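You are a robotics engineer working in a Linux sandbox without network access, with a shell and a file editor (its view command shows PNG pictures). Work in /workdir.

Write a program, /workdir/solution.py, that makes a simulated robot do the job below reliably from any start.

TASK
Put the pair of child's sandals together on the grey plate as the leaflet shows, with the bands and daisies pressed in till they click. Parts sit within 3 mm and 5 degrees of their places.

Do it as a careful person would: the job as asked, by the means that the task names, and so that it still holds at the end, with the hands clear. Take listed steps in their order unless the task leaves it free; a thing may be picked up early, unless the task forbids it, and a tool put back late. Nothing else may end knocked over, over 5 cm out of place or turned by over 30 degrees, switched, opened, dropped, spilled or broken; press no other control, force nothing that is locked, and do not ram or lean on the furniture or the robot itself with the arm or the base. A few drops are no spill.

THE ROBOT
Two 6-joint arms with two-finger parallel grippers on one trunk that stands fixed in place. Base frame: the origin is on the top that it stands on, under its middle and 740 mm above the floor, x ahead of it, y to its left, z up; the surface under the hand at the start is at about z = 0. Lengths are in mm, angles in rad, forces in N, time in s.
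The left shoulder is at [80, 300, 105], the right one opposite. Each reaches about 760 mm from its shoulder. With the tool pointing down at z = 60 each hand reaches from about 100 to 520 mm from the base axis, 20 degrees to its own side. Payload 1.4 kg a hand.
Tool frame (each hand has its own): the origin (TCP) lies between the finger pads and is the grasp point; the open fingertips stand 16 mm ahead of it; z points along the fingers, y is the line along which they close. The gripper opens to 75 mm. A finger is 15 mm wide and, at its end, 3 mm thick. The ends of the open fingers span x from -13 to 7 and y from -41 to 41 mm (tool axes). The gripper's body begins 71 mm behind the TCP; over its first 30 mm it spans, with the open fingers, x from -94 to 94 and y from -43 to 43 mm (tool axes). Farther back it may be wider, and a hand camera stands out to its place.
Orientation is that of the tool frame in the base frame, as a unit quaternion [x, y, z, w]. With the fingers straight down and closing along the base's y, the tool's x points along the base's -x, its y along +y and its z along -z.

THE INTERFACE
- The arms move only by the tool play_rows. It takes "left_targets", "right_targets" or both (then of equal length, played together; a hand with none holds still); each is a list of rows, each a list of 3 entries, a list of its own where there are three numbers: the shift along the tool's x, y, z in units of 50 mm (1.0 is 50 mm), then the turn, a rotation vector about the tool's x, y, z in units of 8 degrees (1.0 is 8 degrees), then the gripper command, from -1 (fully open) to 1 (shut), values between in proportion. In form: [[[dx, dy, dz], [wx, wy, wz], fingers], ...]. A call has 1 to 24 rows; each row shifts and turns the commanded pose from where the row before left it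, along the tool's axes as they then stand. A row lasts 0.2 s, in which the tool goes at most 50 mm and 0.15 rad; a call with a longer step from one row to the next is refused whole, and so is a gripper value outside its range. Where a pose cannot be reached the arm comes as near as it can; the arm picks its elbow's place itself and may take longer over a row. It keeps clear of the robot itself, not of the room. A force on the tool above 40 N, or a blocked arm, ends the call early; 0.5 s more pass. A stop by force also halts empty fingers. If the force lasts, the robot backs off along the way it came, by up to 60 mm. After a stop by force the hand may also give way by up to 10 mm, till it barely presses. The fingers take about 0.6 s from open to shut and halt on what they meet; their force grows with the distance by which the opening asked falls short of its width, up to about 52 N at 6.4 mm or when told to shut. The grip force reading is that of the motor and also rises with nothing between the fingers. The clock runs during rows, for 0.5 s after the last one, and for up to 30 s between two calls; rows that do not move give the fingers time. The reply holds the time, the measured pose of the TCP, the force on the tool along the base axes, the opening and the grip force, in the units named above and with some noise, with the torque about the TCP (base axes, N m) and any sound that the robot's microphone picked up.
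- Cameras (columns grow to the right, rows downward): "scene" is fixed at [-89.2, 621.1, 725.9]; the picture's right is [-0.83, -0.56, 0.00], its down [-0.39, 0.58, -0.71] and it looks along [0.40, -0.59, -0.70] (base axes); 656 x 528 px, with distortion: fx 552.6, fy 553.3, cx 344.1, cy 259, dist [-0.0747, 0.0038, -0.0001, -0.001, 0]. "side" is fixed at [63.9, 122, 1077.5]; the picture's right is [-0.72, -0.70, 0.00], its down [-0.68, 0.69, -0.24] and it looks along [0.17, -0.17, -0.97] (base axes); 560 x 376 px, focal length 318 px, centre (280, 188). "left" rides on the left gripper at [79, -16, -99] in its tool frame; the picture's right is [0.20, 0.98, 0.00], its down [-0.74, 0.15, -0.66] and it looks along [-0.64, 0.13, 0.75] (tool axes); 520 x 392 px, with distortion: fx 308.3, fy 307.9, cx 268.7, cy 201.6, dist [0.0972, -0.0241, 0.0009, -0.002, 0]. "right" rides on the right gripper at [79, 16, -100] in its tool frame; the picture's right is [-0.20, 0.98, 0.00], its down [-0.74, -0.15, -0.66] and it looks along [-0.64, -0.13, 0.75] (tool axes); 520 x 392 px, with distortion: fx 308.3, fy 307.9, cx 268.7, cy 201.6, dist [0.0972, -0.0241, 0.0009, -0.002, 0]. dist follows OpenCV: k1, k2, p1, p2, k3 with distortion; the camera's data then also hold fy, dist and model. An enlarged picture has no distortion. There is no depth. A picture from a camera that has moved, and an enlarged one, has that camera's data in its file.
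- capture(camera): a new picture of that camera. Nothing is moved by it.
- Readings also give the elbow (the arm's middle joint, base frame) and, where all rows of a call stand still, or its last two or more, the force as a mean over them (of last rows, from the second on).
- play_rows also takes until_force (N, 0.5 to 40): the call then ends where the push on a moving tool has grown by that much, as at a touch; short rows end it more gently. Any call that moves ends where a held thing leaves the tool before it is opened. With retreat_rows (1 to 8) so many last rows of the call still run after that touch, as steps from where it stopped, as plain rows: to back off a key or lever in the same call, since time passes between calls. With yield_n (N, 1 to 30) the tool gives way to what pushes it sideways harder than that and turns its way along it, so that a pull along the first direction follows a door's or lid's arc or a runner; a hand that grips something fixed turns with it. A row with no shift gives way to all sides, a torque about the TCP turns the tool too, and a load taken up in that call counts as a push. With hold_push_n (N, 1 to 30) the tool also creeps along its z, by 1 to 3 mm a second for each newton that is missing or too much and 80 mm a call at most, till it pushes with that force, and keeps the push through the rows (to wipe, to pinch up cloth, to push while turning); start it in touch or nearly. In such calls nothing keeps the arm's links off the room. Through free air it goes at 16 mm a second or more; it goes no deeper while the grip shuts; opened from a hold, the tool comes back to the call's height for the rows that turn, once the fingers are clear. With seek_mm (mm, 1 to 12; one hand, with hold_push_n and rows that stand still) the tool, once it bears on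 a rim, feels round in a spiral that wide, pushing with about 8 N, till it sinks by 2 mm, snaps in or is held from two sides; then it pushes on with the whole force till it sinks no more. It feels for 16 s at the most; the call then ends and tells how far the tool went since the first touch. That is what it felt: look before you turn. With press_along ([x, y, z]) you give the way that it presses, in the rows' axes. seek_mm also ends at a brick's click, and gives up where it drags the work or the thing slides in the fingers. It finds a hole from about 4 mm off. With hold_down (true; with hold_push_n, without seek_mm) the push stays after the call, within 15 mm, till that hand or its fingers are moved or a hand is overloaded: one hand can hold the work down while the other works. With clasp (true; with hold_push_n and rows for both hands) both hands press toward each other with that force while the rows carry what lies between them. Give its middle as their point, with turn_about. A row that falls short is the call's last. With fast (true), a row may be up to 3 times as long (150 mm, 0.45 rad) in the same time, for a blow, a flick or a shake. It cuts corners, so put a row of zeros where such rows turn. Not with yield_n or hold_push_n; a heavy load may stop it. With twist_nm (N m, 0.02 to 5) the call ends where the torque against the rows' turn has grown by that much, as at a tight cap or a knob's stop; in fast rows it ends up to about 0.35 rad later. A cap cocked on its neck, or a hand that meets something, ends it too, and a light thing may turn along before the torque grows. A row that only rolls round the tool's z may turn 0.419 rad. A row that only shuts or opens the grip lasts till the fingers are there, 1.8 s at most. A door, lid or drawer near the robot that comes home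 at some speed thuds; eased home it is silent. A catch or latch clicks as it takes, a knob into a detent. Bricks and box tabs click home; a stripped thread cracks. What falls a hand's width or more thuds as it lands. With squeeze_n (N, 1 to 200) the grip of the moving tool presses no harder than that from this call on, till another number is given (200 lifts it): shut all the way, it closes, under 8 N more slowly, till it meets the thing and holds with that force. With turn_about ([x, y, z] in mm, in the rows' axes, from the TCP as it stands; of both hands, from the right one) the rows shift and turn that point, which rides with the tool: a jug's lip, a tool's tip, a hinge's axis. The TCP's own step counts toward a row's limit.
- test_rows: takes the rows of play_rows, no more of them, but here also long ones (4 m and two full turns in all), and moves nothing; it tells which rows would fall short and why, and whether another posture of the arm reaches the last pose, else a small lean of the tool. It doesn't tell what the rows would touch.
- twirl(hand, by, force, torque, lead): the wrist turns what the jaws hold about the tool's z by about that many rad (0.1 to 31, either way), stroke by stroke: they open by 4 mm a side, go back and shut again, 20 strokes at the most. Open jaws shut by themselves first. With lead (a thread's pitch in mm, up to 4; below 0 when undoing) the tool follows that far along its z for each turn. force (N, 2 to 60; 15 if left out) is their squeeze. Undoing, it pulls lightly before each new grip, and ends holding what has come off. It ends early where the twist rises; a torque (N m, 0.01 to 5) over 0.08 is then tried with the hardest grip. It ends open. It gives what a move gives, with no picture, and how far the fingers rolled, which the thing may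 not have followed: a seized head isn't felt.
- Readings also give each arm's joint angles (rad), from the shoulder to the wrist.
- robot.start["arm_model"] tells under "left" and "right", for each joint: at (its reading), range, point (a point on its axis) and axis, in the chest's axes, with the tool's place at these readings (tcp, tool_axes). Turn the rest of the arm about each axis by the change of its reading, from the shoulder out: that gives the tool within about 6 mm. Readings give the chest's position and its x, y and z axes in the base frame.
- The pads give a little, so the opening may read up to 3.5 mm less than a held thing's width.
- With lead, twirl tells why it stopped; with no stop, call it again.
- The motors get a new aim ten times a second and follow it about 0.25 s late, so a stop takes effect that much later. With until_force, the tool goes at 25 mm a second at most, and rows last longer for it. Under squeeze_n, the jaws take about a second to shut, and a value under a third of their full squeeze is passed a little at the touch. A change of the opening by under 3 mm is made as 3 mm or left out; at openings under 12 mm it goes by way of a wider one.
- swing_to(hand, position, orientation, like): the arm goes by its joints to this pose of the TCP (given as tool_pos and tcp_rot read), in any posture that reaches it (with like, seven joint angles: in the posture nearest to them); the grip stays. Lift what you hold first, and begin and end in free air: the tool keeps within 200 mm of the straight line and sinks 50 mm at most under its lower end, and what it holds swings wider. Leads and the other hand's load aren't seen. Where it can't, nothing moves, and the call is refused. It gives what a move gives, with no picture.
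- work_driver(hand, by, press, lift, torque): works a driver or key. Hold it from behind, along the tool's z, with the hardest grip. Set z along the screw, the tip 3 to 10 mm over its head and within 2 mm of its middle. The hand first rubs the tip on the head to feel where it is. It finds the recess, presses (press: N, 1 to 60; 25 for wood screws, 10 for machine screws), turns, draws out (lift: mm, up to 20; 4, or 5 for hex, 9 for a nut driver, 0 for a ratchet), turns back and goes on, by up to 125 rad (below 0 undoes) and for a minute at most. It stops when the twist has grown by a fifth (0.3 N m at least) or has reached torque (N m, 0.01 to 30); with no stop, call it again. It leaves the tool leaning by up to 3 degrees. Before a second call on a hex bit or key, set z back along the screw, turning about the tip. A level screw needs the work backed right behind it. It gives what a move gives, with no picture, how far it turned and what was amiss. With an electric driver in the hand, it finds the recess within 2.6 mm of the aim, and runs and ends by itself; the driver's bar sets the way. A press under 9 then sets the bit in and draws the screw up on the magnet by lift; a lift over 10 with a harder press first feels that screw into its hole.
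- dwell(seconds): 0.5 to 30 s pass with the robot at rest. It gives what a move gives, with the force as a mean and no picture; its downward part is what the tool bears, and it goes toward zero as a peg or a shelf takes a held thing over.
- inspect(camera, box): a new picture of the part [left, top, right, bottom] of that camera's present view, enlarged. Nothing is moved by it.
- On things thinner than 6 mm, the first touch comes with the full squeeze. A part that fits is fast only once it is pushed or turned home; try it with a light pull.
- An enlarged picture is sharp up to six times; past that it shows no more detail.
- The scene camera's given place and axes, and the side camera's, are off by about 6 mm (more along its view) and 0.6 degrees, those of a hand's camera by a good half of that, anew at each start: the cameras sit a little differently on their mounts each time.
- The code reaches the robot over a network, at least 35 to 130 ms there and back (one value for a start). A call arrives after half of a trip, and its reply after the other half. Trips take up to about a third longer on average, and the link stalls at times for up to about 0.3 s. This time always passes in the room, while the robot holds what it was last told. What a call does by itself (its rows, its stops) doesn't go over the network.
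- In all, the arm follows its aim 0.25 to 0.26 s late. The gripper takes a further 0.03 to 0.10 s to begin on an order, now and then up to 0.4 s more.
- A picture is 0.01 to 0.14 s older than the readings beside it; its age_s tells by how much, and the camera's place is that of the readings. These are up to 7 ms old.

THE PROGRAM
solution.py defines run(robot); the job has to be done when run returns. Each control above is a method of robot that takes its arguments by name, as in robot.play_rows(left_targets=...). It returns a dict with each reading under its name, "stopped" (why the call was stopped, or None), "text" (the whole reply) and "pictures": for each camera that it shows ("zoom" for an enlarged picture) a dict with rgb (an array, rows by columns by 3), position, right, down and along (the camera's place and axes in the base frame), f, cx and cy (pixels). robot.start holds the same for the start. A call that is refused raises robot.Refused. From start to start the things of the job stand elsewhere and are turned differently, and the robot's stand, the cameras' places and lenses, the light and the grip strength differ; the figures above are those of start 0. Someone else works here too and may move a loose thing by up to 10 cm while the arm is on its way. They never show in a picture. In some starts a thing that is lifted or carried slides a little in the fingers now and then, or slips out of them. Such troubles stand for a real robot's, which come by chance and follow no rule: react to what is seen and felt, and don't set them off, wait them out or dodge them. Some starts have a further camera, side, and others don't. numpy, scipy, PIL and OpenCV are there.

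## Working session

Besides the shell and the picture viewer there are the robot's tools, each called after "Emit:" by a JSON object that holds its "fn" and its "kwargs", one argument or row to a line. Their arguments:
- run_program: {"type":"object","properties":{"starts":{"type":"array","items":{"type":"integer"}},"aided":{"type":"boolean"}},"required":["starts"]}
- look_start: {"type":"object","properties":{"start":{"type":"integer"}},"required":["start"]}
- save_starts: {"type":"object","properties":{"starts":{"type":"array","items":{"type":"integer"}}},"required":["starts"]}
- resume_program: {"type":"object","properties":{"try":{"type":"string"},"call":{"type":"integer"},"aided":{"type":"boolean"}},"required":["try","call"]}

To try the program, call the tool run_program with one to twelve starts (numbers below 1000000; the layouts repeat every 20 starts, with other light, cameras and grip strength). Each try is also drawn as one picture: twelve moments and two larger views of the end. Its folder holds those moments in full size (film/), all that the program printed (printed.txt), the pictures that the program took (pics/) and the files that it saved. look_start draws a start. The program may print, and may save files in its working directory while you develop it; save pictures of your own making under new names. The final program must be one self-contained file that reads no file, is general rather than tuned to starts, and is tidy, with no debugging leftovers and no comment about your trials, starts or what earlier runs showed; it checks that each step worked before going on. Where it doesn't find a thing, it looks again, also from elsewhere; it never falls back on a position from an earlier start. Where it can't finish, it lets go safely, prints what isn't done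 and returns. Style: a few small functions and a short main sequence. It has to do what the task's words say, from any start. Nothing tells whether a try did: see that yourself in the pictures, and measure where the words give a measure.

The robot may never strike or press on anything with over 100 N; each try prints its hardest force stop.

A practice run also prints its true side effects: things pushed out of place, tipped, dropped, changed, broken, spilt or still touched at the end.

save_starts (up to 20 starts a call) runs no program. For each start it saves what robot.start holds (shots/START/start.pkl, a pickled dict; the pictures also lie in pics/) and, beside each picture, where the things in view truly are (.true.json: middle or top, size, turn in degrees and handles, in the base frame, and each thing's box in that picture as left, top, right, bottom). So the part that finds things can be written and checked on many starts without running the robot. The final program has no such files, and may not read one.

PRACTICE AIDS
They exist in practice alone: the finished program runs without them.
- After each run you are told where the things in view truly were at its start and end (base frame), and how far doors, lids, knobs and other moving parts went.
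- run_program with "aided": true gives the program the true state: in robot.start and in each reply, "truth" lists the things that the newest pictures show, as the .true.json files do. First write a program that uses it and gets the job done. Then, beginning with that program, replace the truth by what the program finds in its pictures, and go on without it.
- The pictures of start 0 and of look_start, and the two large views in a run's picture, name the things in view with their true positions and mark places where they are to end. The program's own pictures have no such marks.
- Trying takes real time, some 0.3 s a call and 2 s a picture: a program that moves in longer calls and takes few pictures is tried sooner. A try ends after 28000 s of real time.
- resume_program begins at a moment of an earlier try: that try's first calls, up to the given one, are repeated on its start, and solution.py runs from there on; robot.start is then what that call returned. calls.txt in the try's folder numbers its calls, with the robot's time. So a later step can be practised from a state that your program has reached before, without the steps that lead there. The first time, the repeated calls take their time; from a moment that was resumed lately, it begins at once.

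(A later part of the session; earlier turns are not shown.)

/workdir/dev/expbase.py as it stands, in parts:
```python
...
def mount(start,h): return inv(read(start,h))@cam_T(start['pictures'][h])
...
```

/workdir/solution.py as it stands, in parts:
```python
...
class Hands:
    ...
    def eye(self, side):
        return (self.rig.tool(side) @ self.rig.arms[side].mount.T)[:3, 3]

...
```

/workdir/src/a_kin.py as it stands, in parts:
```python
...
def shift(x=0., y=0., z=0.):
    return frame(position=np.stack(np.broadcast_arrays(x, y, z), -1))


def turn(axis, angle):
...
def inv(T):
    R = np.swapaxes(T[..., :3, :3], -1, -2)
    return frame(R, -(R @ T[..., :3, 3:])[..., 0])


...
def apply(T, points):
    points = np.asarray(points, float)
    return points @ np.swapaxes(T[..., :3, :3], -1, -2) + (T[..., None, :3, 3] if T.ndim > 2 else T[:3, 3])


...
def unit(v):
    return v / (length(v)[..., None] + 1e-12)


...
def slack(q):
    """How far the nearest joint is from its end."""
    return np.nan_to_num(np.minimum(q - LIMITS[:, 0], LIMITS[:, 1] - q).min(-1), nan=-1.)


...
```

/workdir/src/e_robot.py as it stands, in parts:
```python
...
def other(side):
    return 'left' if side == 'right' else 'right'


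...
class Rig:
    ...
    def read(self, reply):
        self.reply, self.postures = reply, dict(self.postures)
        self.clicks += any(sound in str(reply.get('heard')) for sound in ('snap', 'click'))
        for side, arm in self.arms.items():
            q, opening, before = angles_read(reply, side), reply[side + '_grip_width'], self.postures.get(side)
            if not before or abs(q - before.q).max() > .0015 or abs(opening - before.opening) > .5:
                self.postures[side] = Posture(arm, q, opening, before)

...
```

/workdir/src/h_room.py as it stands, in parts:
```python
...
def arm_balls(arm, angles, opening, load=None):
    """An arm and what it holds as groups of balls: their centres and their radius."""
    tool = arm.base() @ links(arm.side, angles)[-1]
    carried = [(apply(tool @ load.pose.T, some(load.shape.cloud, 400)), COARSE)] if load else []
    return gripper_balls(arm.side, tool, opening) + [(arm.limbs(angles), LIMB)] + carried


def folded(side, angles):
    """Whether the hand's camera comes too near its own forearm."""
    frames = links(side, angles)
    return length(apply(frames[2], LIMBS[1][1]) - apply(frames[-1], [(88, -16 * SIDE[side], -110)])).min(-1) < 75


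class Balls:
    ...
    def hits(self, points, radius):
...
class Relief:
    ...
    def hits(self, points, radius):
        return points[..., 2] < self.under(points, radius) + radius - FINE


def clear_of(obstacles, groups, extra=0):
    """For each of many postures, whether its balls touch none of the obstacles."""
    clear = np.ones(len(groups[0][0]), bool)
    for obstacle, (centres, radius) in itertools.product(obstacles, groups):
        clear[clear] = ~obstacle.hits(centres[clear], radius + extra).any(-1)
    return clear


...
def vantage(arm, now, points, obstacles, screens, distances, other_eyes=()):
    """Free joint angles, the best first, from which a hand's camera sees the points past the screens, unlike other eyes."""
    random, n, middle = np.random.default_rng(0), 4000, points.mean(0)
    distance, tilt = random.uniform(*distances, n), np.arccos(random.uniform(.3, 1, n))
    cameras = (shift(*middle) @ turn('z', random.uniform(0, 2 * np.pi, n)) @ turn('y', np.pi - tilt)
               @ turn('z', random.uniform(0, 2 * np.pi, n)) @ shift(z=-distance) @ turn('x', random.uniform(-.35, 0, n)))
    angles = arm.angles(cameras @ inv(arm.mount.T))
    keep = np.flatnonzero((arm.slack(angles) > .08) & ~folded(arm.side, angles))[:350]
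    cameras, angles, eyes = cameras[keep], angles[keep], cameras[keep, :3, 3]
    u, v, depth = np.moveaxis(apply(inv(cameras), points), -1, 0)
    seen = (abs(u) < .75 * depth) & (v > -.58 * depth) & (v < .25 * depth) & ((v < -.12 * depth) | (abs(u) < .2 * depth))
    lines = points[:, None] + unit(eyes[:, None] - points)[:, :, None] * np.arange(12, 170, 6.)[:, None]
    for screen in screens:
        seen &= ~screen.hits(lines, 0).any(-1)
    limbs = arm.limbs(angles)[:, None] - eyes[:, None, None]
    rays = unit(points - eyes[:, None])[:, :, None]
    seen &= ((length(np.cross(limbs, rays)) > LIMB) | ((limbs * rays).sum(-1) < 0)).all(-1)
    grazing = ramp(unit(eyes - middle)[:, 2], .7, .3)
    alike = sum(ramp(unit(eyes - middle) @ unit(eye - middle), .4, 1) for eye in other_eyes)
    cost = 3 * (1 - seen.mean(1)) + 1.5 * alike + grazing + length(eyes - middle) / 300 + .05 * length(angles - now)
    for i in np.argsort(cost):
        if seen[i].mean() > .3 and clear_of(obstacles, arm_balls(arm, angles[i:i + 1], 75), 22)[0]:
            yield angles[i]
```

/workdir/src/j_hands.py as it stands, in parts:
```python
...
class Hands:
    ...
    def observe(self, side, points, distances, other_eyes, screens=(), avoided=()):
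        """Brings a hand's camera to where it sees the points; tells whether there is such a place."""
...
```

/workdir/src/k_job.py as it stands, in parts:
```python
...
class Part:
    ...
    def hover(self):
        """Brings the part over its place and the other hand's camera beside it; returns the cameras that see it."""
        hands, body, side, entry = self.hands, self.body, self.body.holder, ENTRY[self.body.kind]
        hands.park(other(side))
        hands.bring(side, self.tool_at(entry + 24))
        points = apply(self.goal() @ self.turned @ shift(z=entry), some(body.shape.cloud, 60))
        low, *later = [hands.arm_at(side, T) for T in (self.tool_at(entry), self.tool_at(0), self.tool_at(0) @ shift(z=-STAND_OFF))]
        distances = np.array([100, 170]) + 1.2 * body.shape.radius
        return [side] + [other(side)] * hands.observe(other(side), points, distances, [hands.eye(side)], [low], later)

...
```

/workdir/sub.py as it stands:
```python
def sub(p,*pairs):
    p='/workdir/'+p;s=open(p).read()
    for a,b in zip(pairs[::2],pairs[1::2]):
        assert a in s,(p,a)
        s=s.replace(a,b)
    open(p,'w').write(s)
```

```bash
cd /workdir; cat dev/devrun.py dev/tail.py dev/fake.py build.sh sub.py mo.py; cat src/d_find.py
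```

```text
import json,traceback
LOG=dict(n=0,pic=0,last=0,verbose=1)
def dbg(*a): print(f"[{LOG['n']}]",*a)
def dbg_miss(p): dbg('   miss',mmdeg(inv(p.goal()@p.turned)@p.hands.pose_of(p.body)).round(1),round(p.miss()[0],1))
def dbg_way(side,way):
    if not way or len(way)>1: dbg('way',side,way and len(way))
def dbg_text(r):
    t=[l for l in r['text'].split('\n') if not any(l.startswith(k) for k in ('left','right','chest','clock'))]
    dbg('TEXT',t,{k:v for k,v in r.items() if not k.startswith(('left','right','chest','clock','text','pictures','truth','stopped'))})
def dbg_refine(views,bodies,before,S):
    LOG['pic']+=1
    dbg(' refine',LOG['pic'],' | '.join('%s %.2f/%d %s'%(b.kind,*support(S,b),np.round(werr(b.origin(views[0].postures),T),1).tolist() if i<2 else '') for i,(b,T) in enumerate(zip(bodies,before))))
    dump('r%03d'%LOG['pic'],tile([cv2.resize(overlay(v,bodies,S,grip=True),(520,392),interpolation=cv2.INTER_AREA) for v in views],len(views)))
class Counted:
    def __init__(s,r): s.r=r;s.start=r.start;s.Refused=r.Refused
    def __getattr__(s,k):
        def f(**kw):
            LOG['n']+=1
            if k not in('capture','inspect'): LOG['last']=LOG['n']
            return getattr(s.r,k)(**kw)
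        return f
def checkpoint(hands,tag):
    store(f"cp{LOG['last']}.pkl",hands,hands.rig.robot);print('== checkpoint',LOG['last'],tag,'t=%.0f'%hands.rig.reply['clock'])
def begin(robot):
    robot=Counted(robot);cfg=json.load(open('/workdir/dev/cfg.json'))
    if cfg.get('cp') and robot.start['clock']>1:
        hands=fetch('/workdir/runs/%s/cp%d.pkl'%tuple(cfg['cp']),robot);LOG['n']=LOG['last']=cfg['cp'][1];hands.rig.__dict__.setdefault('lag',dict.fromkeys(SIDE,np.zeros(6)));hands.rig.__dict__.setdefault('clicks',0);hands.rig.read(robot.start)
        shapes=hands.scene.shapes=make_shapes()
        for k,b in hands.scene.bodies.items(): b.shape=shapes[k if k[1] else k[0]];b.local=getattr(b,'local',np.eye(4))
    else:
        rig=Rig(robot);hands=Hands(rig,survey(rig))
    return hands,cfg
def run(robot):
    hands,cfg=begin(robot)
    steps=list(itertools.product(SOLES+BANDS+('daisy',),SIDE))
    for n in range(cfg.get('first',0),cfg.get('last',14)):
        checkpoint(hands,(n,steps[n]))
        try: r=Part(hands,*steps[n]).assemble()
        except Exception: traceback.print_exc(file=sys.stdout,limit=-3);dbg_text(hands.rig.reply);break
        if r: print('GAVE UP',r);break
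    else: checkpoint(hands,'end')


import pickle, time, os
np.set_printoptions(precision=2, suppress=True, linewidth=170)
DOWN=np.diag([-1.,1,-1,1])
def pose(x,y,z,yaw=0,pitch=0,roll=0):
    return shift(x,y,z)@turn('z',np.radians(yaw))@turn('y',-np.radians(pitch))@DOWN@turn('z',np.radians(roll))
def mmdeg(T): return six(T)*[1,1,1,57.3,57.3,57.3]
def werr(A,B): return np.r_[A[:3,3]-B[:3,3],np.degrees(Rotation.from_matrix(A[:3,:3]@B[:3,:3].T).as_rotvec())]
def overlay(view,bodies=(),sightings=(),scale=1,grip=False):
    im=cv2.resize(np.clip(view.rgb,0,255).astype(np.uint8),None,fx=scale,fy=scale,interpolation=cv2.INTER_CUBIC)
    def dot(p,c,r=0): cv2.circle(im,tuple(int(round(v)) for v in (p+.5)*scale-.5),r,c,-1)
    masks=[(view.draw(b.shape,view.relative(b)),(255,0,0)) for b in bodies if view.sees(b)]+([(view.grippers(),(0,255,255))] if grip else [])
    for m,c in masks:
        for k in cv2.findContours(m,cv2.RETR_LIST,cv2.CHAIN_APPROX_NONE)[0]:
            for p in k[:,0]: dot(p,c)
    for s in sightings:
        if s.view is view:
            for p,m in zip(s.uv,s.misses()): dot(p,(0,0,255) if abs(m)<1 else (255,0,255),1)
    return im
def tile(ims,cols):
    ims=list(ims); ims+= [ims[0]*0]*(-len(ims)%cols); return np.vstack([np.hstack(ims[i:i+cols]) for i in range(0,len(ims),cols)])
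def dump(name,im): cv2.imwrite(name+'.jpg',np.clip(im,0,255).astype(np.uint8)[...,::-1])
import io,types,sys
class _P(pickle.Pickler):
    def persistent_id(self,o):
        if isinstance(o,type) and o.__module__==Rig.__module__: return 'class:'+o.__name__
        if o is getattr(self,'robot',0): return 'robot:'
    def reducer_override(self,o):
        if type(o).__module__==Rig.__module__ and not isinstance(o,(type,types.FunctionType)) and hasattr(o,'__dict__') and not isinstance(o,Exception):
            d=dict(o.__dict__)
            if isinstance(o,View): d['maps']={};d['rgb']=o.rgb.astype(np.float16)
            return object.__new__,(type(o),),d
        return NotImplemented
class _U(pickle.Unpickler):
    def persistent_load(self,i): return globals()[i[6:]] if i.startswith('class:') else self.robot
def store(name,obj,robot=object()):
    with open(name,'wb') as f: p=_P(f);p.robot=robot;p.dump(obj)
def fetch(name,robot=None):
    with open(name,'rb') as f: u=_U(f);u.robot=robot;o=u.load()
    import gc
    for v in gc.get_objects():
        if type(v) is View: v.rgb=v.rgb.astype(np.float32)
    return o
DEBUG=False
from v7 import *
import traceback
for _f in ['/workdir/dev/devrun.py']: pass
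import lib
NOTES=[]
class Fake:
    Refused=type('Refused',(Exception,),{})
    def __init__(s,rig): s.T={h:links(h,REST)[-1] for h in SIDE};s.w={h:75. for h in SIDE};s.clock=0;s.hold={}
    def reply(s):
        r=dict(stopped=None,clock=s.clock)
        for h in SIDE: r[h+'_joint angles']=np.insert(inverse(h,s.T[h]),2,0);r[h+'_grip_width']=s.w[h];r[h+'_grip_force']=0
        return r
    def play_rows(s,until_force=None,squeeze_n=None,**k):
        (h,rows),=k.items();h=h[:-8];assert len(rows)<=24
        for d,w,f in rows:
            assert length(np.array(d))<=1 and length(np.array(w))*8*DEGREE<=.15
            s.T[h]=s.T[h]@nudge(np.r_[np.array(d)*50,np.array(w)*8*DEGREE]);s.w[h]=max((1-f)*37.5,s.hold.get(h,0));s.clock+=.2
            if slack(inverse(h,s.T[h]))<-.0: NOTES.append('LIMIT')
        s.clock+=.5
        return s.reply()
nop=lambda *a,**k:None
lib.dbg=lib.dbg_miss=nop
lib.dbg_way=lambda side,way:NOTES.append('noway') if not way else None
def look_at(self,body,sides,beneath=(),sure=None):
    if len(beneath) and len(sides)<2 and NOTES[-1]!='1cam': NOTES.append('1cam')
Hands.look_at=look_at
_take=Hands.take
def take(self,side,body,grasps,i,cameras):
    self.rig.robot.hold[side]=grasps.widths[i];NOTES.append(side[0].upper()+('p' if grasps.widths[i]<5 else '')+'%d'%np.degrees(np.arccos(-self.rig.tool(side)[2,2])));_take(self,side,body,grasps,i,cameras)
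    body.pose.T=nudge(rng.normal(0,1,6)*spread(1,2))@body.pose.T
Hands.take=take
def lower(self,cameras):
    side=self.body.holder;self.hands.look_at(self.body,cameras,self.beneath())
    self.rig.go(side,self.tool_at(0));self.rig.go(side,self.tool_at(0));self.clicked=self.body.kind not in SOLES;NOTES.append('>%d'%np.degrees(np.arccos(-self.rig.tool(side)[2,2])));return True
Part.lower=lower
_pd=Part.put_down
def put_down(self): NOTES.append('DOWN');_pd(self);self.body.pose.T=shift(z=5)@self.body.pose.T
Part.put_down=put_down
rng=np.random.default_rng(0)
if __name__=='__main__':
  for st in [int(a) for a in sys.argv[1:]] or NEW+OLD:
    rig,sc,views=scene_of(st);del views;t0=time.time()
    for b in sc.bodies.values(): b.local=np.eye(4)
    rig.robot=Fake(rig);rig.lag=dict.fromkeys(SIDE,np.zeros(6));rig.clicks=0;rig.fingers=dict.fromkeys(SIDE,-1.);rig.read(rig.robot.reply())
    hands=Hands(rig,sc);NOTES.clear()
    for kind in ORDER:
        a,b=[Part(hands,kind,s) for s in SIDE]
        for p in (a,b)[::1 if a.hinders(b)>=b.hinders(a) else -1]:
            NOTES.append('| '+kind[:2]+p.body.side[0])
            try:
                for _ in range(8):
                    p.advance()
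                    if not p.body.holder and p.is_home(): break
                else: NOTES.append('STUCK')
            except Trouble as e:
                NOTES.append(str(e).upper())
                for h in SIDE: rig.robot.T[h]=links(h,PARKED)[-1]
                rig.read(rig.robot.reply());p.body.holder=None;p.body.pose.T=p.goal();p.turned=np.eye(4)
            p.join()
    print(st,round(time.time()-t0),round(rig.robot.clock),' '.join(NOTES),flush=True)
#!/bin/bash
# usage: build.sh [dev files...]
cd /workdir; cat src/[a-z]_*.py "$@" > solution.py; python -m pyflakes solution.py 2>/dev/null | head; python -c "import ast;ast.parse(open('solution.py').read())"
def sub(p,*pairs):
    p='/workdir/'+p;s=open(p).read()
    for a,b in zip(pairs[::2],pairs[1::2]):
        assert a in s,(p,a)
        s=s.replace(a,b)
    open(p,'w').write(s)
import cv2,numpy as np,sys
run=sys.argv[1];I=[cv2.imread(f'/workdir/runs/{run}/r{int(n):03d}.jpg') for n in sys.argv[2:]]
T=[]
for n,i in zip(sys.argv[2:],I):
    for k in range(i.shape[1]//520):
        t=i[:,520*k:520*k+520].copy();cv2.putText(t,n,(5,20),0,.7,(0,255,255),2);T.append(t)
c=4 if len(T)>6 else 3 if len(T) in(3,5) else 2
T+=[T[0]*0]*(-len(T)%c)
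cv2.imwrite('/workdir/pics/m.png',np.vstack([np.hstack(T[i:i+c]) for i in range(0,len(T),c)]))

# ---------------------------------------------------------------- finding things

class Ground:
    """A picture laid onto a level plane over the work area."""
    CORNER, EXTENT = np.array([40., -660.]), np.array([660, 1360])

    def __init__(self, view, z, step, covers=()):
        self.step = step
        x, y = [np.arange(0, extent, step) + start for start, extent in zip(self.CORNER, self.EXTENT)]
        points = np.stack(np.broadcast_arrays(x[None], y[:, None], z), -1)
        local = apply(inv(view.camera()), points)
        self.uv = view.pixels(local)
        steep = view.camera()[2, 3] - z > .4 * length(local)
        self.seen = (sample(view.clear(covers, 4), self.uv) > 0) & steep & (local[..., 2] > 20)

    def lay(self, image):
        return sample(image, self.uv)

    def cells(self, points):
        return (points - self.CORNER) / self.step

    def places(self, cells):
        return cells * self.step + self.CORNER


def hole_patterns(view, z=25.):
    """Where dark dots form the pattern of a sole's holes: side, level pose and the dots' pixels."""
    ground = Ground(view, z, 1.)
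    dark = ground.lay(view.map('dark'))
    blob = cv2.GaussianBlur(dark, (0, 0), 1.8) - cv2.GaussianBlur(dark, (0, 0), 4.5)
    peaks = (blob == cv2.dilate(blob, np.ones((7, 7)))) & (blob > .22) & (cv2.erode(ground.seen.view(np.uint8), np.ones((9, 9))) > 0)
    cells = np.argwhere(peaks)[:, ::-1].astype(float)
    ring = sample(cv2.GaussianBlur(dark, (0, 0), .8), cells[:, None] + circle(5.5, 12)) if len(cells) else np.zeros((0, 12))
    cells = cells[cv2.GaussianBlur(dark, (0, 0), 1.)[peaks] - np.sort(ring, 1)[:, -3] > .35]
    dots = ground.places(cells) @ (1, 1j)
    while len(dots) >= 5:
        tree, best = cKDTree(np.c_[dots.real, dots.imag]), (0,)
        for side, (i, j) in itertools.product(SIDE, itertools.combinations(range(8), 2)):
            pattern = HOLES @ (1, 1j * SIDE[side])
            factor = (dots[:, None] - dots) / (pattern[i] - pattern[j])
            a, b = np.nonzero(abs(abs(factor) - 1) < .12)
            if len(a) and abs(pattern[i] - pattern[j]) > 55:
                places = dots[a, None] + factor[a, b, None] * (pattern - pattern[i])
                distance, nearest = tree.query(np.stack([places.real, places.imag], -1))
                scores = np.maximum(1 - (distance / 4) ** 2, 0).sum(1)
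                k = scores.argmax()
                if scores[k] > best[0]:
                    best = (scores[k], side, distance[k] < 4, nearest[k], factor[a[k], b[k]], places[k, 0], pattern[0])
        if best[0] < 4.3:
            return
        _, side, hit, nearest, factor, first, first_in_pattern = best
        origin, matched = first - factor * first_in_pattern, dots[nearest[hit]]
        yield (side, shift(origin.real, origin.imag, z) @ turn('z', np.angle(factor)), hit,
               view.project(np.c_[matched.real, matched.imag, np.full(hit.sum(), z)]))
        dots = np.delete(dots, nearest[hit])


def holed_soles(view, shapes):
    """Sightings of the cork platforms and footbeds in a picture, each with a body of its own."""
    for side, T, hit, uv in hole_patterns(view):
        inner = view.project(apply(T, at_height(HOLES[hit] * (1, SIDE[side]) * (1, .6) + (9, 0), 0)))
        red, green, blue = np.median(sample(view.rgb, inner), 0) + 10
        kind = 'cork' if red > 1.5 * blue else 'footbed'
        body = Body(kind, side, shapes[kind, side], T @ shift(z=-THICKNESS[kind]), spread((50, 50, 15), (6, 6, 40)))
        points = np.repeat(body.shape.holes[hit, :3], 2, 0)
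        dots = (points, np.repeat(uv, 2, 0), np.tile(np.eye(2), (len(uv), 1)), np.full(len(points), 8.))
        solve([Sighting(view, body, [dots], 0, 4)], [body.pose], rounds=4)
        sightings = track([(view, body, view.clear())], [body.pose], (5, 2.5))
        share, count = support(sightings, body)
        if share > .55 and count >= 64:
            yield sightings[0]


def match_outline(views, colour, rim, z, yaws, covers=(), step=3.):
    """Level poses at which the pictures' edges run along a flat figure's rim, the best first, with their scores."""
    total, seen = 0, 0
    for view in views:
        ground = Ground(view, z, step, covers)
        level = cv2.GaussianBlur(ground.lay(cv2.GaussianBlur(view.map(colour), (0, 0), 1.)), (0, 0), .8)
        inner = cv2.erode(ground.seen.view(np.uint8), np.ones((5, 5)))
        slope = np.dstack(np.gradient(level)[::-1])
        total, seen = total - slope / (length(slope)[..., None] + .05) * inner[..., None], seen + inner
    field = (total / np.maximum(seen, 1)[..., None]).astype(np.float32)
    half, scores = int(length(rim[:, 0, :2]).max() / step) + 2, []
    for yaw in yaws * DEGREE:
        R = turn('z', yaw)[:2, :2]
        kernel = np.zeros((2 * half + 1, 2 * half + 1, 2), np.float32)
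        column, row = np.round(rim[:, 0, :2] @ R.T / step).astype(int).T + half
        np.add.at(kernel, (row, column), rim[:, 2, :2] @ R.T / len(rim))
        scores.append(sum(cv2.filter2D(field[..., k], -1, kernel[..., k], borderType=cv2.BORDER_CONSTANT) for k in (0, 1)))
    score, yaw = np.max(scores, 0), yaws[np.argmax(scores, 0)] * DEGREE
    peaks = np.argwhere((score == cv2.dilate(score, np.ones((11, 11)))) & (score > .4 * score.max()))
    found = [(score[i, j], shift(*ground.places(np.array([j, i])), z) @ turn('z', yaw[i, j])) for i, j in peaks]
    return sorted(found, key=lambda item: -item[0])


def colour_places(views, colour, areas, covers=()):
    """Places where the rays to a colour's patches meet, those that most pictures agree on first."""
    eyes, rays, owners = np.zeros((0, 3)), np.zeros((0, 3)), []
    for i, view in enumerate(views):
        mask = (view.map(colour) > .5) & (view.clear(covers) > 0)
        _, _, stats, middles = cv2.connectedComponentsWithStats(mask.view(np.uint8))
        eye = view.camera()[:3, 3]
        sizes = stats[:, 4] * (length(view.on_level(middles, 20) - eye).clip(0, 700) / view.focal[0]) ** 2
        fitting = view.rays(middles[(sizes > areas[0]) & (sizes < areas[1])])
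        eyes, rays, owners = np.r_[eyes, np.tile(eye, (len(fitting), 1))], np.r_[rays, fitting], owners + [i] * len(fitting)
    a, b = np.nonzero(np.triu(rays @ rays.T < .98) & np.not_equal.outer(owners, owners))
    normal = np.cross(rays[b], np.cross(rays[a], rays[b]))
    places = eyes[a] + rays[a] * (((eyes[b] - eyes[a]) * normal).sum(1) / (rays[a] * normal).sum(1))[:, None]
    places = places[(length(np.cross(places - eyes[b], rays[b])) < 12) & (abs(places[:, 2] - 35) < 45)]
    near = np.maximum(1 - (length(np.cross(places[:, None] - eyes, rays)) / 16) ** 2, 0)
    while len(places) and near.sum(1).max() > 1.2:
        best = near.sum(1).argmax()
        used = near[best] > 0
        yield meeting_point(eyes[used], rays[used], places[best])
        near[:, used] = 0


def meeting_point(eyes, rays, near):
    across = np.eye(3) - rays[:, :, None] * rays[:, None]
    return np.linalg.solve(across.sum(0) + .01 * np.eye(3), np.einsum('nij,nj->i', across, eyes) + .01 * near)


def some(points, n):
    return points[np.linspace(0, len(points) - 1, n).astype(int)]


class Patch:
    """The pixels of one colour around a place, in one picture."""

    def __init__(self, view, colour, place, radius, clear):
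        self.view, self.clear, self.camera = view, clear, view.camera()
        centre = apply(inv(self.camera), place)
        self.scale = centre[2] / view.focal[0]
        around = cv2.circle(0 * clear, view.pixels(centre).astype(int), int(1.6 * radius / self.scale), 1, -1)
        mask = ((view.map(colour) > .45) & (clear > 0)).view(np.uint8) & around
        _, labels, stats, middles = cv2.connectedComponentsWithStats(grow(mask, 1 / self.scale))
        near = 1 + np.flatnonzero(length(middles[1:] - view.pixels(centre)) * self.scale < 1.1 * radius)
        near = near[stats[near, 4] >= .1 * stats[near, 4].max(initial=0)]
        self.uv = np.argwhere(np.isin(labels, near) & (mask > 0))[:, ::-1].astype(float)

    def pull(self, points, centres, n):
        """For many poses: how badly the points and the pixels match, and the equations that improve it."""
        local = apply(inv(self.camera), points)
        uv, seen = self.view.pixels(local), some(self.uv, n)
        visible = sample(self.clear, uv) > 0
        squares = (uv ** 2).sum(-1)[..., None] - 2 * uv @ seen.T + (seen ** 2).sum(-1)
        partner = squares.argmin(1)[..., None]
        misses = np.concatenate([uv - seen[squares.argmin(2)], np.take_along_axis(uv, partner, 1) - seen], 1) * self.scale
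        local = np.concatenate([local, np.take_along_axis(local, partner, 1)], 1)
        shares = np.c_[visible / points.shape[1], np.full(partner.shape[:2], 1 / n)]
        near = 1 / (1 + (misses ** 2).sum(-1) / 16)
        slope = np.concatenate([np.broadcast_to(np.eye(2), local.shape[:2] + (2, 2)), -(local[..., :2] / local[..., 2:])[..., None]], -1)
        slope = slope @ self.camera[:3, :3].T
        J = np.concatenate([slope, np.cross((apply(self.camera, local) - centres[:, None])[:, :, None], slope)], -1)
        J, weights = J.reshape(len(J), -1, 6), np.repeat(shares * near, 2, 1)[..., None]
        weighted = np.swapaxes(J * weights, 1, 2)
        return (shares * (1 - near)).sum(1), weighted @ J, weighted @ misses.reshape(len(J), -1, 1)


def patches_around(views, body, place, covers):
    """The patches of a body's colour around a place, from the pictures that show most of them."""
    patches = []
    for view in views:
        clear, box = view.clear(covers), place + .6 * body.shape.radius * np.vstack([np.eye(3), -np.eye(3)])
        if apply(inv(view.camera()), place)[2] > 40 and sample(clear, view.project(box)).mean() > .6:
            patches.append(Patch(view, COLOURS[body.kind], place, body.shape.radius, clear))
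    return sorted([patch for patch in patches if len(patch.uv) > 30], key=lambda patch: -len(patch.uv))[:4]


def likely_poses(patches, cloud, near, keep=4):
    """Tries a body every way round against its colour's patches, and returns the poses that match best."""
    rays = np.array([patch.view.rays(patch.uv.mean(0)) for patch in patches])
    centre = meeting_point(np.array([patch.camera[:3, 3] for patch in patches]), rays, near)
    mean = cloud.mean(0)
    rotations = Rotation.random(700, random_state=0)
    centres = np.tile(centre, (len(rotations), 1))
    for left, n in zip((250, 120, 60, 40, 30, 30, 30, 30, 30, 30), (30, 40, 60, 80, 120, 120, 160, 160, 200, 200)):
        points = apply(frame(rotations.as_matrix(), centres), some(cloud, n) - mean)
        cost, H, g = [sum(parts) for parts in zip(*[patch.pull(points, centres, n) for patch in patches])]
        best = np.argsort(cost)[:left]
        change = -1.8 * np.linalg.solve(H + np.diag([.02] * 3 + [2.] * 3), g)[best, :, 0]
        rotations, centres = Rotation.from_rotvec(change[:, 3:]) * rotations[best], centres[best] + change[:, :3]
    poses = []
    for T in frame(rotations.as_matrix(), centres) @ shift(*-mean):
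        if all(cKDTree(apply(other, cloud)).query(apply(T, some(cloud, 60)))[0].max() > 2.5 for other in poses):
            poses.append(T)
    return poses[:keep]
```

```bash
cd /workdir/dev; cat lib.py v7.py; cat > v9.py <<'E'
from fake import *
import lib
def vant(arm, now, points, obstacles, screens, distances, other_eyes=()):
    random, n, middle = np.random.default_rng(0), 4000, points.mean(0)
    distance, tilt = random.uniform(*distances, n), np.arccos(random.uniform(.3, 1, n))
    cameras = (shift(*middle) @ turn('z', random.uniform(0, 2 * np.pi, n)) @ turn('y', np.pi - tilt)
               @ turn('z', random.uniform(0, 2 * np.pi, n)) @ shift(z=-distance) @ turn('x', random.uniform(-.35, 0, n)))
    angles = arm.angles(cameras @ inv(arm.mount.T))
    keep = np.flatnonzero((arm.slack(angles) > .08) & ~folded(arm.side, angles))
    cameras, angles, eyes = cameras[keep], angles[keep], cameras[keep, :3, 3]
    u, v, depth = np.moveaxis(apply(inv(cameras), points), -1, 0)
    seen = (abs(u) < .75 * depth) & (v > -.58 * depth) & (v < .25 * depth) & ((v < -.12 * depth) | (abs(u) < .2 * depth))
    s=[(seen.mean(1)>.3).sum()]
    lines = points[:, None] + unit(eyes[:, None] - points)[:, :, None] * np.arange(12, 170, 6.)[:, None]
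    for screen in screens:
        seen &= ~screen.hits(lines, 0).any(-1);s.append((seen.mean(1)>.3).sum())
    ok=seen.mean(1)>.3
    print(arm.side,np.round(distances),len(keep),s,[clear_of([o],arm_balls(arm,angles[ok],75),22).sum() for o in obstacles],[clear_of(obstacles,arm_balls(arm,angles[ok],75),e).sum() for e in (22,12)])
    return _v(arm, now, points, obstacles, screens, distances, other_eyes)
_v=lib.vantage;lib.vantage=vant
sys.argv=['x','0']
exec(open('fake.py').read().split("if __name__=='__main__':")[1].replace('\n  ','\n'))
E
python v9.py 2>&1 | sed 's/np.int64//g'
```

```text
import glob,pickle,sys,time
for _f in sorted(glob.glob('/workdir/src/[a-y]_*.py'))+['/workdir/dev/tail.py']: exec(compile(open(_f).read(),_f,'exec'))
def save(name,im): cv2.imwrite('/workdir/pics/'+name+'.png',np.clip(im,0,255).astype(np.uint8)[...,::-1] if im.ndim==3 else im)
def load_old(run):
    L=pickle.load(open(f'/workdir/runs/{run}/log.pkl','rb'))
    st=L[-1]['start']
    arms={h:Arm(h,inv(links(h,np.array(st['arm_model'][h]['at'])[[0,1,3,4,5,6]])[-1])@camera_pose(st['pictures'][h])) for h in SIDE}
    views=[];last=None
    for l in L:
        if l['tag']=='start': continue
        c=l['cam']
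        if last is None or last['r']['clock']!=l['r']['clock'] or last['cam']!=c:
            P={h:Posture(arms[h],angles_read(l['r'],h),l['r'][h+'_grip_width']) for h in SIDE}
        v=View(l['pic'],c,P);v.tag=l['tag'];v.truth=l.get('truth');views.append(v);last=l
    return arms,views,st
def rectify(view,F,xr,yr,res):
    x,y=np.meshgrid(np.arange(*xr,res),np.arange(yr[1],yr[0],-res))
    uv=view.project(apply(F,np.stack([x,y,0*x],-1))).astype(np.float32)
    return cv2.remap(view.rgb,uv[...,0],uv[...,1],cv2.INTER_CUBIC),sample(view.clear(margin=4),uv)
def grid(im,xr,yr,res,step=10):
    im=np.clip(im,0,255).astype(np.uint8)
    for x in range(int(np.ceil(xr[0]/step))*step,int(xr[1]),step):
        u=int(round((x-xr[0])/res)); im[:,u]=im[:,u]*.6+np.array([255,60,60])*.4; cv2.putText(im,str(x),(u+1,10),0,.35,(255,255,0),1)
    for y in range(int(np.ceil((yr[0]+.01)/step))*step,int(yr[1]),step):
        v=int(round((yr[1]-y)/res)); im[v]=im[v]*.6+np.array([255,60,60])*.4; cv2.putText(im,str(y),(1,v-1),0,.35,(255,255,0),1)
    return im
from v3 import *
PL={'tread':0,'cork':7,'footbed':21}
def scene_of(st):
    rig,views,bodies=cal(st);B=fetch(f'/tmp/sc{st}.pkl');sc=Scene(shapes,B.values())
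    for k,b in sc.bodies.items(): b.shape=shapes[k if k[1] else k[0]];b.grasp=None
    for s in SIDE: sc.add('board',s,sc.bodies['cork',s].pose.T)
    return rig,sc,views
def goal_of(sc,kind,side):
    T=sc.bodies['plate',None].pose.T@shift(y=SIDE[side]*SOLE_OFFSET)
    if kind in PL: return T@shift(z=PL[kind])
    T=T@shift(*peg_places('toe' if kind=='daisy' else kind,side).mean(0),26)
    return T@shift(z=SOCKET_TOP) if kind=='daisy' else T
if __name__=='__main__':
  for st in [int(a) for a in sys.argv[1:]] or NEW+OLD:
    rig,sc,views=scene_of(st);out=[];t0=time.time()
    for kind in SOLES+BANDS+('daisy',):
        for side in SIDE:
            b=sc.bodies[kind,side];goal=goal_of(sc,kind,side)
            P=Planner(rig,b,goal,Relief(sc.others(b)))
            try:
                h,i=P.pick();G=P.grasps.poses[i];tilt=lambda T:round(np.degrees(np.arccos(-T[2,2])))
                o=f'{kind[:2]}{h[0].upper()}{"P" if P.grasps.widths[i]<5 else ""}{tilt(b.pose.T@G)}'
                for _ in range(3):
                    k=P.nearest_goal(h,G,i)
                    if k is not None: o+=f'>{tilt(P.goals[k]@G)}';break
                    if kind in SOLES:
                        T=P.resting_place(h,G,i,np.eye(4));b.pose.T=T;o+=' down%s '%mmdeg(T)[[0,1,2,5]].round().astype(int).tolist();h,i=P.pick();G=P.grasps.poses[i];o+=h[0].upper()
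                    else:
                        i,M=P.handover(h,G,i);G=P.grasps.poses[i];h=other(h);o+='*'
            except Trouble as e: o=kind+' '+str(e).upper()
            out.append(o);b.pose.T=goal
    print(st,round(time.time()-t0),' '.join(out),flush=True)
right [231. 301.] 700 [(700), (700), (447)] [(190), (80), (73), (76), (85)] [(15), (33)]
left [231. 301.] 647 [(647), (647), (457)] [(214), (73), (64), (65), (76)] [(22), (49)]
right [232. 302.] 647 [(647), (647), (432)] [(230), (87), (82), (85), (87)] [(41), (62)]
left [232. 302.] 610 [(610), (610), (446)] [(249), (111), (103), (109), (116)] [(60), (90)]
right [231. 301.] 666 [(666), (666), (471)] [(237), (95), (91), (87), (101)] [(37), (68)]
left [231. 301.] 615 [(615), (615), (434)] [(220), (79), (77), (81), (93)] [(33), (60)]
left [151. 221.] 849 [(849), (849), (660)] [(404), (29), (24), (14), (51)] [(0), (1)]
right [151. 221.] 930 [(930), (930), (801)] [(479), (48), (63), (52), (154)] [(8), (22)]
right [154. 224.] 772 [(772), (772), (607)] [(86), (23), (14), (7), (37)] [(0), (0)]
left [154. 224.] 663 [(663), (663), (407)] [(55), (9), (10), (7), (11)] [(0), (0)]
left [147. 217.] 810 [(810), (810), (559)] [(99), (13), (12), (7), (28)] [(0), (0)]
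right [147. 217.] 865 [(865), (865), (738)] [(122), (36), (42), (30), (129)] [(1), (13)]
right [115. 185.] 782 [(782), (782), (198)] [(9), (1), (1), (1), (1)] [(0), (0)]
left [115. 185.] 643 [(643), (643), (87)] [(3), (0), (0), (0), (0)] [(0), (0)]
0 32 403 | trl L2 >1 | trr R0 >2 | col L0 >1 | cor R0 >3 | fol L0 >1 | for R0 >1 | inl Lp14 R86 1cam >17 1cam | inr Rp3 L79 >42 | mil L15 1cam >15 1cam | mir R0 1cam >4 1cam | tol Lp29 R78 1cam >13 1cam | tor Rp10 L71 >39 | dal L16 1cam >15 1cam | dar R2 1cam >2 1cam
```

```bash
cd /workdir; python - <<'E'
from sub import sub
sub('src/k_job.py',"""        distances = np.array([100, 170]) + 1.2 * body.shape.radius
        return [side] + [other(side)] * hands.observe(other(side), points, distances, [hands.eye(side)], [low], later)""",
"""        distances = 165 + .6 * body.shape.radius, 320
        return [side] + [other(side)] * hands.observe(other(side), points, distances, [hands.eye(side)], [low], later)""")
sub('src/h_room.py',"[:350]","[:600]")
E
cd dev; python v9.py 2>&1 | sed 's/np.int64//g'
```

```text
right [230. 320.] 678 [(678), (678), (445)] [(192), (90), (89), (92), (93)] [(25), (42)]
left [230. 320.] 633 [(633), (633), (455)] [(220), (89), (85), (87), (94)] [(41), (62)]
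right [231. 320.] 625 [(625), (625), (431)] [(229), (94), (98), (99), (97)] [(51), (74)]
left [231. 320.] 594 [(594), (594), (437)] [(243), (129), (127), (128), (138)] [(75), (117)]
right [231. 320.] 638 [(638), (638), (462)] [(233), (98), (106), (104), (105)] [(49), (81)]
left [231. 320.] 598 [(598), (598), (428)] [(219), (98), (93), (96), (112)] [(49), (82)]
left [190. 320.] 635 [(635), (635), (513)] [(326), (105), (80), (76), (119)] [(17), (33)]
right [190. 320.] 659 [(659), (659), (595)] [(333), (209), (198), (199), (288)] [(57), (101)]
right [192. 320.] 620 [(620), (620), (499)] [(218), (102), (94), (96), (119)] [(16), (42)]
left [192. 320.] 565 [(565), (565), (357)] [(148), (33), (28), (28), (33)] [(0), (6)]
left [189. 320.] 622 [(622), (622), (458)] [(263), (87), (77), (76), (99)] [(26), (53)]
right [189. 320.] 678 [(678), (678), (620)] [(369), (238), (241), (246), (323)] [(111), (190)]
right [173. 320.] 598 [(598), (598), (156)] [(50), (27), (25), (27), (27)] [(12), (22)]
left [173. 320.] 529 [(529), (529), (63)] [(28), (2), (2), (2), (2)] [(2), (2)]
0 33 431 | trl L2 >1 | trr R0 >2 | col L0 >1 | cor R0 >3 | fol L0 >1 | for R0 >1 | inl Lp14 R86 >17 | inr Rp3 L79 >42 | mil L15 >15 | mir R0 1cam >4 1cam | tol Lp29 R78 >13 | tor Rp10 L71 >39 | dal L16 >15 | dar R2 >2
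```

```bash
cd /workdir; python - <<'E'
from sub import sub
sub('src/h_room.py',"""    for i in np.argsort(cost):
        if seen[i].mean() > .3 and clear_of(obstacles, arm_balls(arm, angles[i:i + 1], 75), 22)[0]:
            yield angles[i]""",
"""    for room, i in itertools.product((22, 13), np.argsort(cost)):
        if seen[i].mean() > .3 and clear_of(obstacles, arm_balls(arm, angles[i:i + 1], 75), room)[0]:
            yield angles[i]""")
E
cd dev; (python fake.py 0 1 2 3 4 5 6 7 8 9 > /tmp/f1.txt 2>&1 &  python fake.py 10 11 12 13 14 15 16 17 18 19 > /tmp/f2.txt 2>&1; wait); cat /tmp/f1.txt /tmp/f2.txt
```

```text
0 19 435 | trl L2 >1 | trr R0 >2 | col L0 >1 | cor R0 >3 | fol L0 >1 | for R0 >1 | inl Lp14 R86 >17 | inr Rp3 L79 >42 | mil L15 >15 | mir R0 >4 | tol Lp29 R78 >13 | tor Rp10 L71 >39 | dal L16 >15 | dar R2 >2
1 21 446 | trl L0 >0 | trr R0 >2 | col L0 >2 | cor R0 >2 L8 >10 R0 >1 | fol L0 >1 | for R0 >1 | inl Lp13 noway A PLACE IS OUT OF REACH | inr Rp0 L85 >16 | mil L0 >4 | mir R13 >14 | tol Lp21 R50 L77 >6 | tor R15 >14 | dal L17 >14 | dar R16 >16
2 23 457 | trl L0 >3 | trr R4 >3 | col L8 >14 | cor R0 >3 | fol L0 >2 | for R0 >2 | inl Lp2 R77 noway >11 | inr Rp13 L69 >16 | mil Lp0 R56 >16 | mir Rp14 L56 >28 | tol L0 >0 | tor R0 >1 | dal L16 >12 | dar R1 >0
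3 31 447 | trl L10 >7 | trr R4 >6 L0 >2 | col L0 >4 | cor R7 >9 | fol L0 >1 | for R7 >8 | inl Lp20 R73 noway noway noway >22 | inr Rp15 L61 >36 | mil L0 noway noway noway >1 | mir R29 >27 | tol L42 R65 L85 >9 | tor R15 >18 | dal L1 >3 | dar R15 >15
4 19 432 | trl R6 >1 L0 >0 >0 >0 >0 | trr R9 >10 | col L0 >1 | cor R0 >1 | fol L0 >7 | for R0 >1 | inl Lp14 R70 >9 | inr R0 >3 | mil L14 >16 | mir R0 >2 | tol L15 >15 | tor Rp7 L70 >13 | dal L13 >12 | dar R1 >1
5 22 438 | trl L7 >1 | trr R6 >0 | col L0 >0 | cor R0 >2 | fol L8 >9 | for R0 >2 | inl Lp13 R60 >9 | inr Rp18 L77 >20 | mil L14 >15 | mir R0 >5 | tol Lp30 R79 >3 | tor Rp40 L52 >28 | dal R2 >4 | dar R1 >3
Traceback (most recent call last):
  File "/workdir/dev/fake.py", line 42, in <module>
    rig,sc,views=scene_of(st);del views;t0=time.time()
                 ~~~~~~~~^^^^
  File "/workdir/dev/v7.py", line 4, in scene_of
    rig,views,bodies=cal(st);B=fetch(f'/tmp/sc{st}.pkl');sc=Scene(shapes,B.values())
                     ~~~^^^^
  File "/workdir/dev/v3.py", line 4, in cal
    rig,views,bodies=fetch(f'/tmp/cal{st}.pkl',0)
                     ~~~~~^^^^^^^^^^^^^^^^^^^^^^^
  File "/workdir/dev/tail.py", line 40, in fetch
    with open(name,'rb') as f: u=_U(f);u.robot=robot;o=u.load()
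         ~~~~^^^^^^^^^^^
FileNotFoundError: [Errno 2] No such file or directory: '/tmp/cal6.pkl'
10 23 495 | trl L4 >1 R7 >7 | trr R15 DOWN R0 >3 | col L0 >2 R7 >8 L0 >4 R7 >10 | cor R0 >2 | fol L0 >2 R7 >8 | for R0 >4 | inl Lp7 R74 >4 | inr Rp29 L61 >30 | mil L15 >15 | mir R17 >19 | tol noway noway THERE IS NO FREE WAY | tor R1 >0 | dal L16 >16 | dar R7 >44
11 22 431 | trl L0 >2 | trr L16 >3 | col L8 >7 | cor R8 >9 | fol L0 >0 | for R0 >4 | inr Rp15 L81 >16 | inl Lp12 R50 noway >13 | mil noway LIMIT noway THERE IS NO FREE WAY | mir Rp15 L71 >15 | tol L0 >3 | tor Rp7 L72 >14 | dar R1 >6 | dal L14 >31
12 28 479 | trl R4 >3 L0 >6 R0 >3 | trr R0 >2 | col L0 >2 R7 >5 | cor R0 >2 | fol L0 >3 R7 >9 | for R0 >2 | inl Lp23 R54 >17 | inr Rp20 L61 >19 | mil L14 >13 | mir R0 noway >2 | tol L14 >14 | tor R0 >0 | dal L16 >12 | dar R1 >2
13 20 358 | trl L0 >4 | trr R0 >1 | col L8 >9 | cor R0 >1 | fol L0 >2 | for R8 >10 | inl L1 >2 | inr Rp14 L71 >14 | mil L0 >2 | mir R0 >2 | tol NO GRASP REACHES IT | tor Rp21 L51 >43 | dal L2 >4 | dar R1 >3
14 21 402 | trl L6 >2 | trr L11 >1 | col L8 >8 | cor R8 >10 | fol L0 >1 | for R8 >8 | inl L0 >7 | inr R45 >1 | mir R0 >1 | mil Lp14 R74 >8 | tol Lp30 R96 >17 | tor R0 >0 | dal L16 >18 | dar R1 >0
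15 18 423 | trl L0 >2 | trr L7 >9 | col L0 >1 | cor R7 >7 L0 >0 | fol L0 >2 | for R7 >6 | inr Rp14 L15 >33 | inl Lp21 R83 >31 | mil L3 >5 | mir R30 >30 | tol L1 >5 | tor Rp22 L50 >10 | dal L5 1cam >45 1cam | dar R31 >28
16 20 511 | trl L0 >4 | trr L14 >2 | col L0 >1 | cor R0 >3 L0 >0 | fol L0 >2 | for R0 >3 L0 >0 | inr Rp17 L54 >22 | inl Lp14 R54 >22 | mil Lp0 R77 >32 | mir R15 >14 | tor Rp41 Lp90 R70 >16 | tol Lp20 R75 >37 | dal L3 >0 | dar R16 >9
17 20 435 | trl L0 noway >2 | trr L0 >3 | col L0 >1 | cor R8 >7 L0 >1 | fol L0 >1 | for noway noway THERE IS NO FREE WAY | inl Lp19 R38 >37 | inr Rp14 L53 >18 | mil L0 >2 | mir R14 >12 | tor Rp7 L78 >1 | tol Lp20 R50 L86 noway noway THERE IS NO FREE WAY | dal L1 >1 | dar R41 >15
18 19 485 | trl L0 >2 R0 >1 >1 >1 >1 | trr R0 >4 | col L0 >2 R0 >1 | cor R0 >3 | fol L0 >2 R7 >10 | for R0 >1 | inl L15 >12 | inr Rp20 L53 >19 | mir R0 >3 | mil Lp5 R51 >14 | tor R0 >5 | tol Rp21 L62 >36 | dal L13 >16 | dar R3 1cam >2 1cam
19 19 478 | trl L0 >0 | trr L7 >9 | col L0 >1 | cor R8 >9 L0 >1 | fol L0 >2 | for noway R7 >11 L0 >1 | inr Rp12 L61 >34 | inl Lp23 R65 >47 | mil L0 noway noway THERE IS NO FREE WAY | mir R29 >33 | tor R15 L85 R85 >16 | tol Lp8 R25 >37 | dal L3 >1 | dar L15 >14
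```

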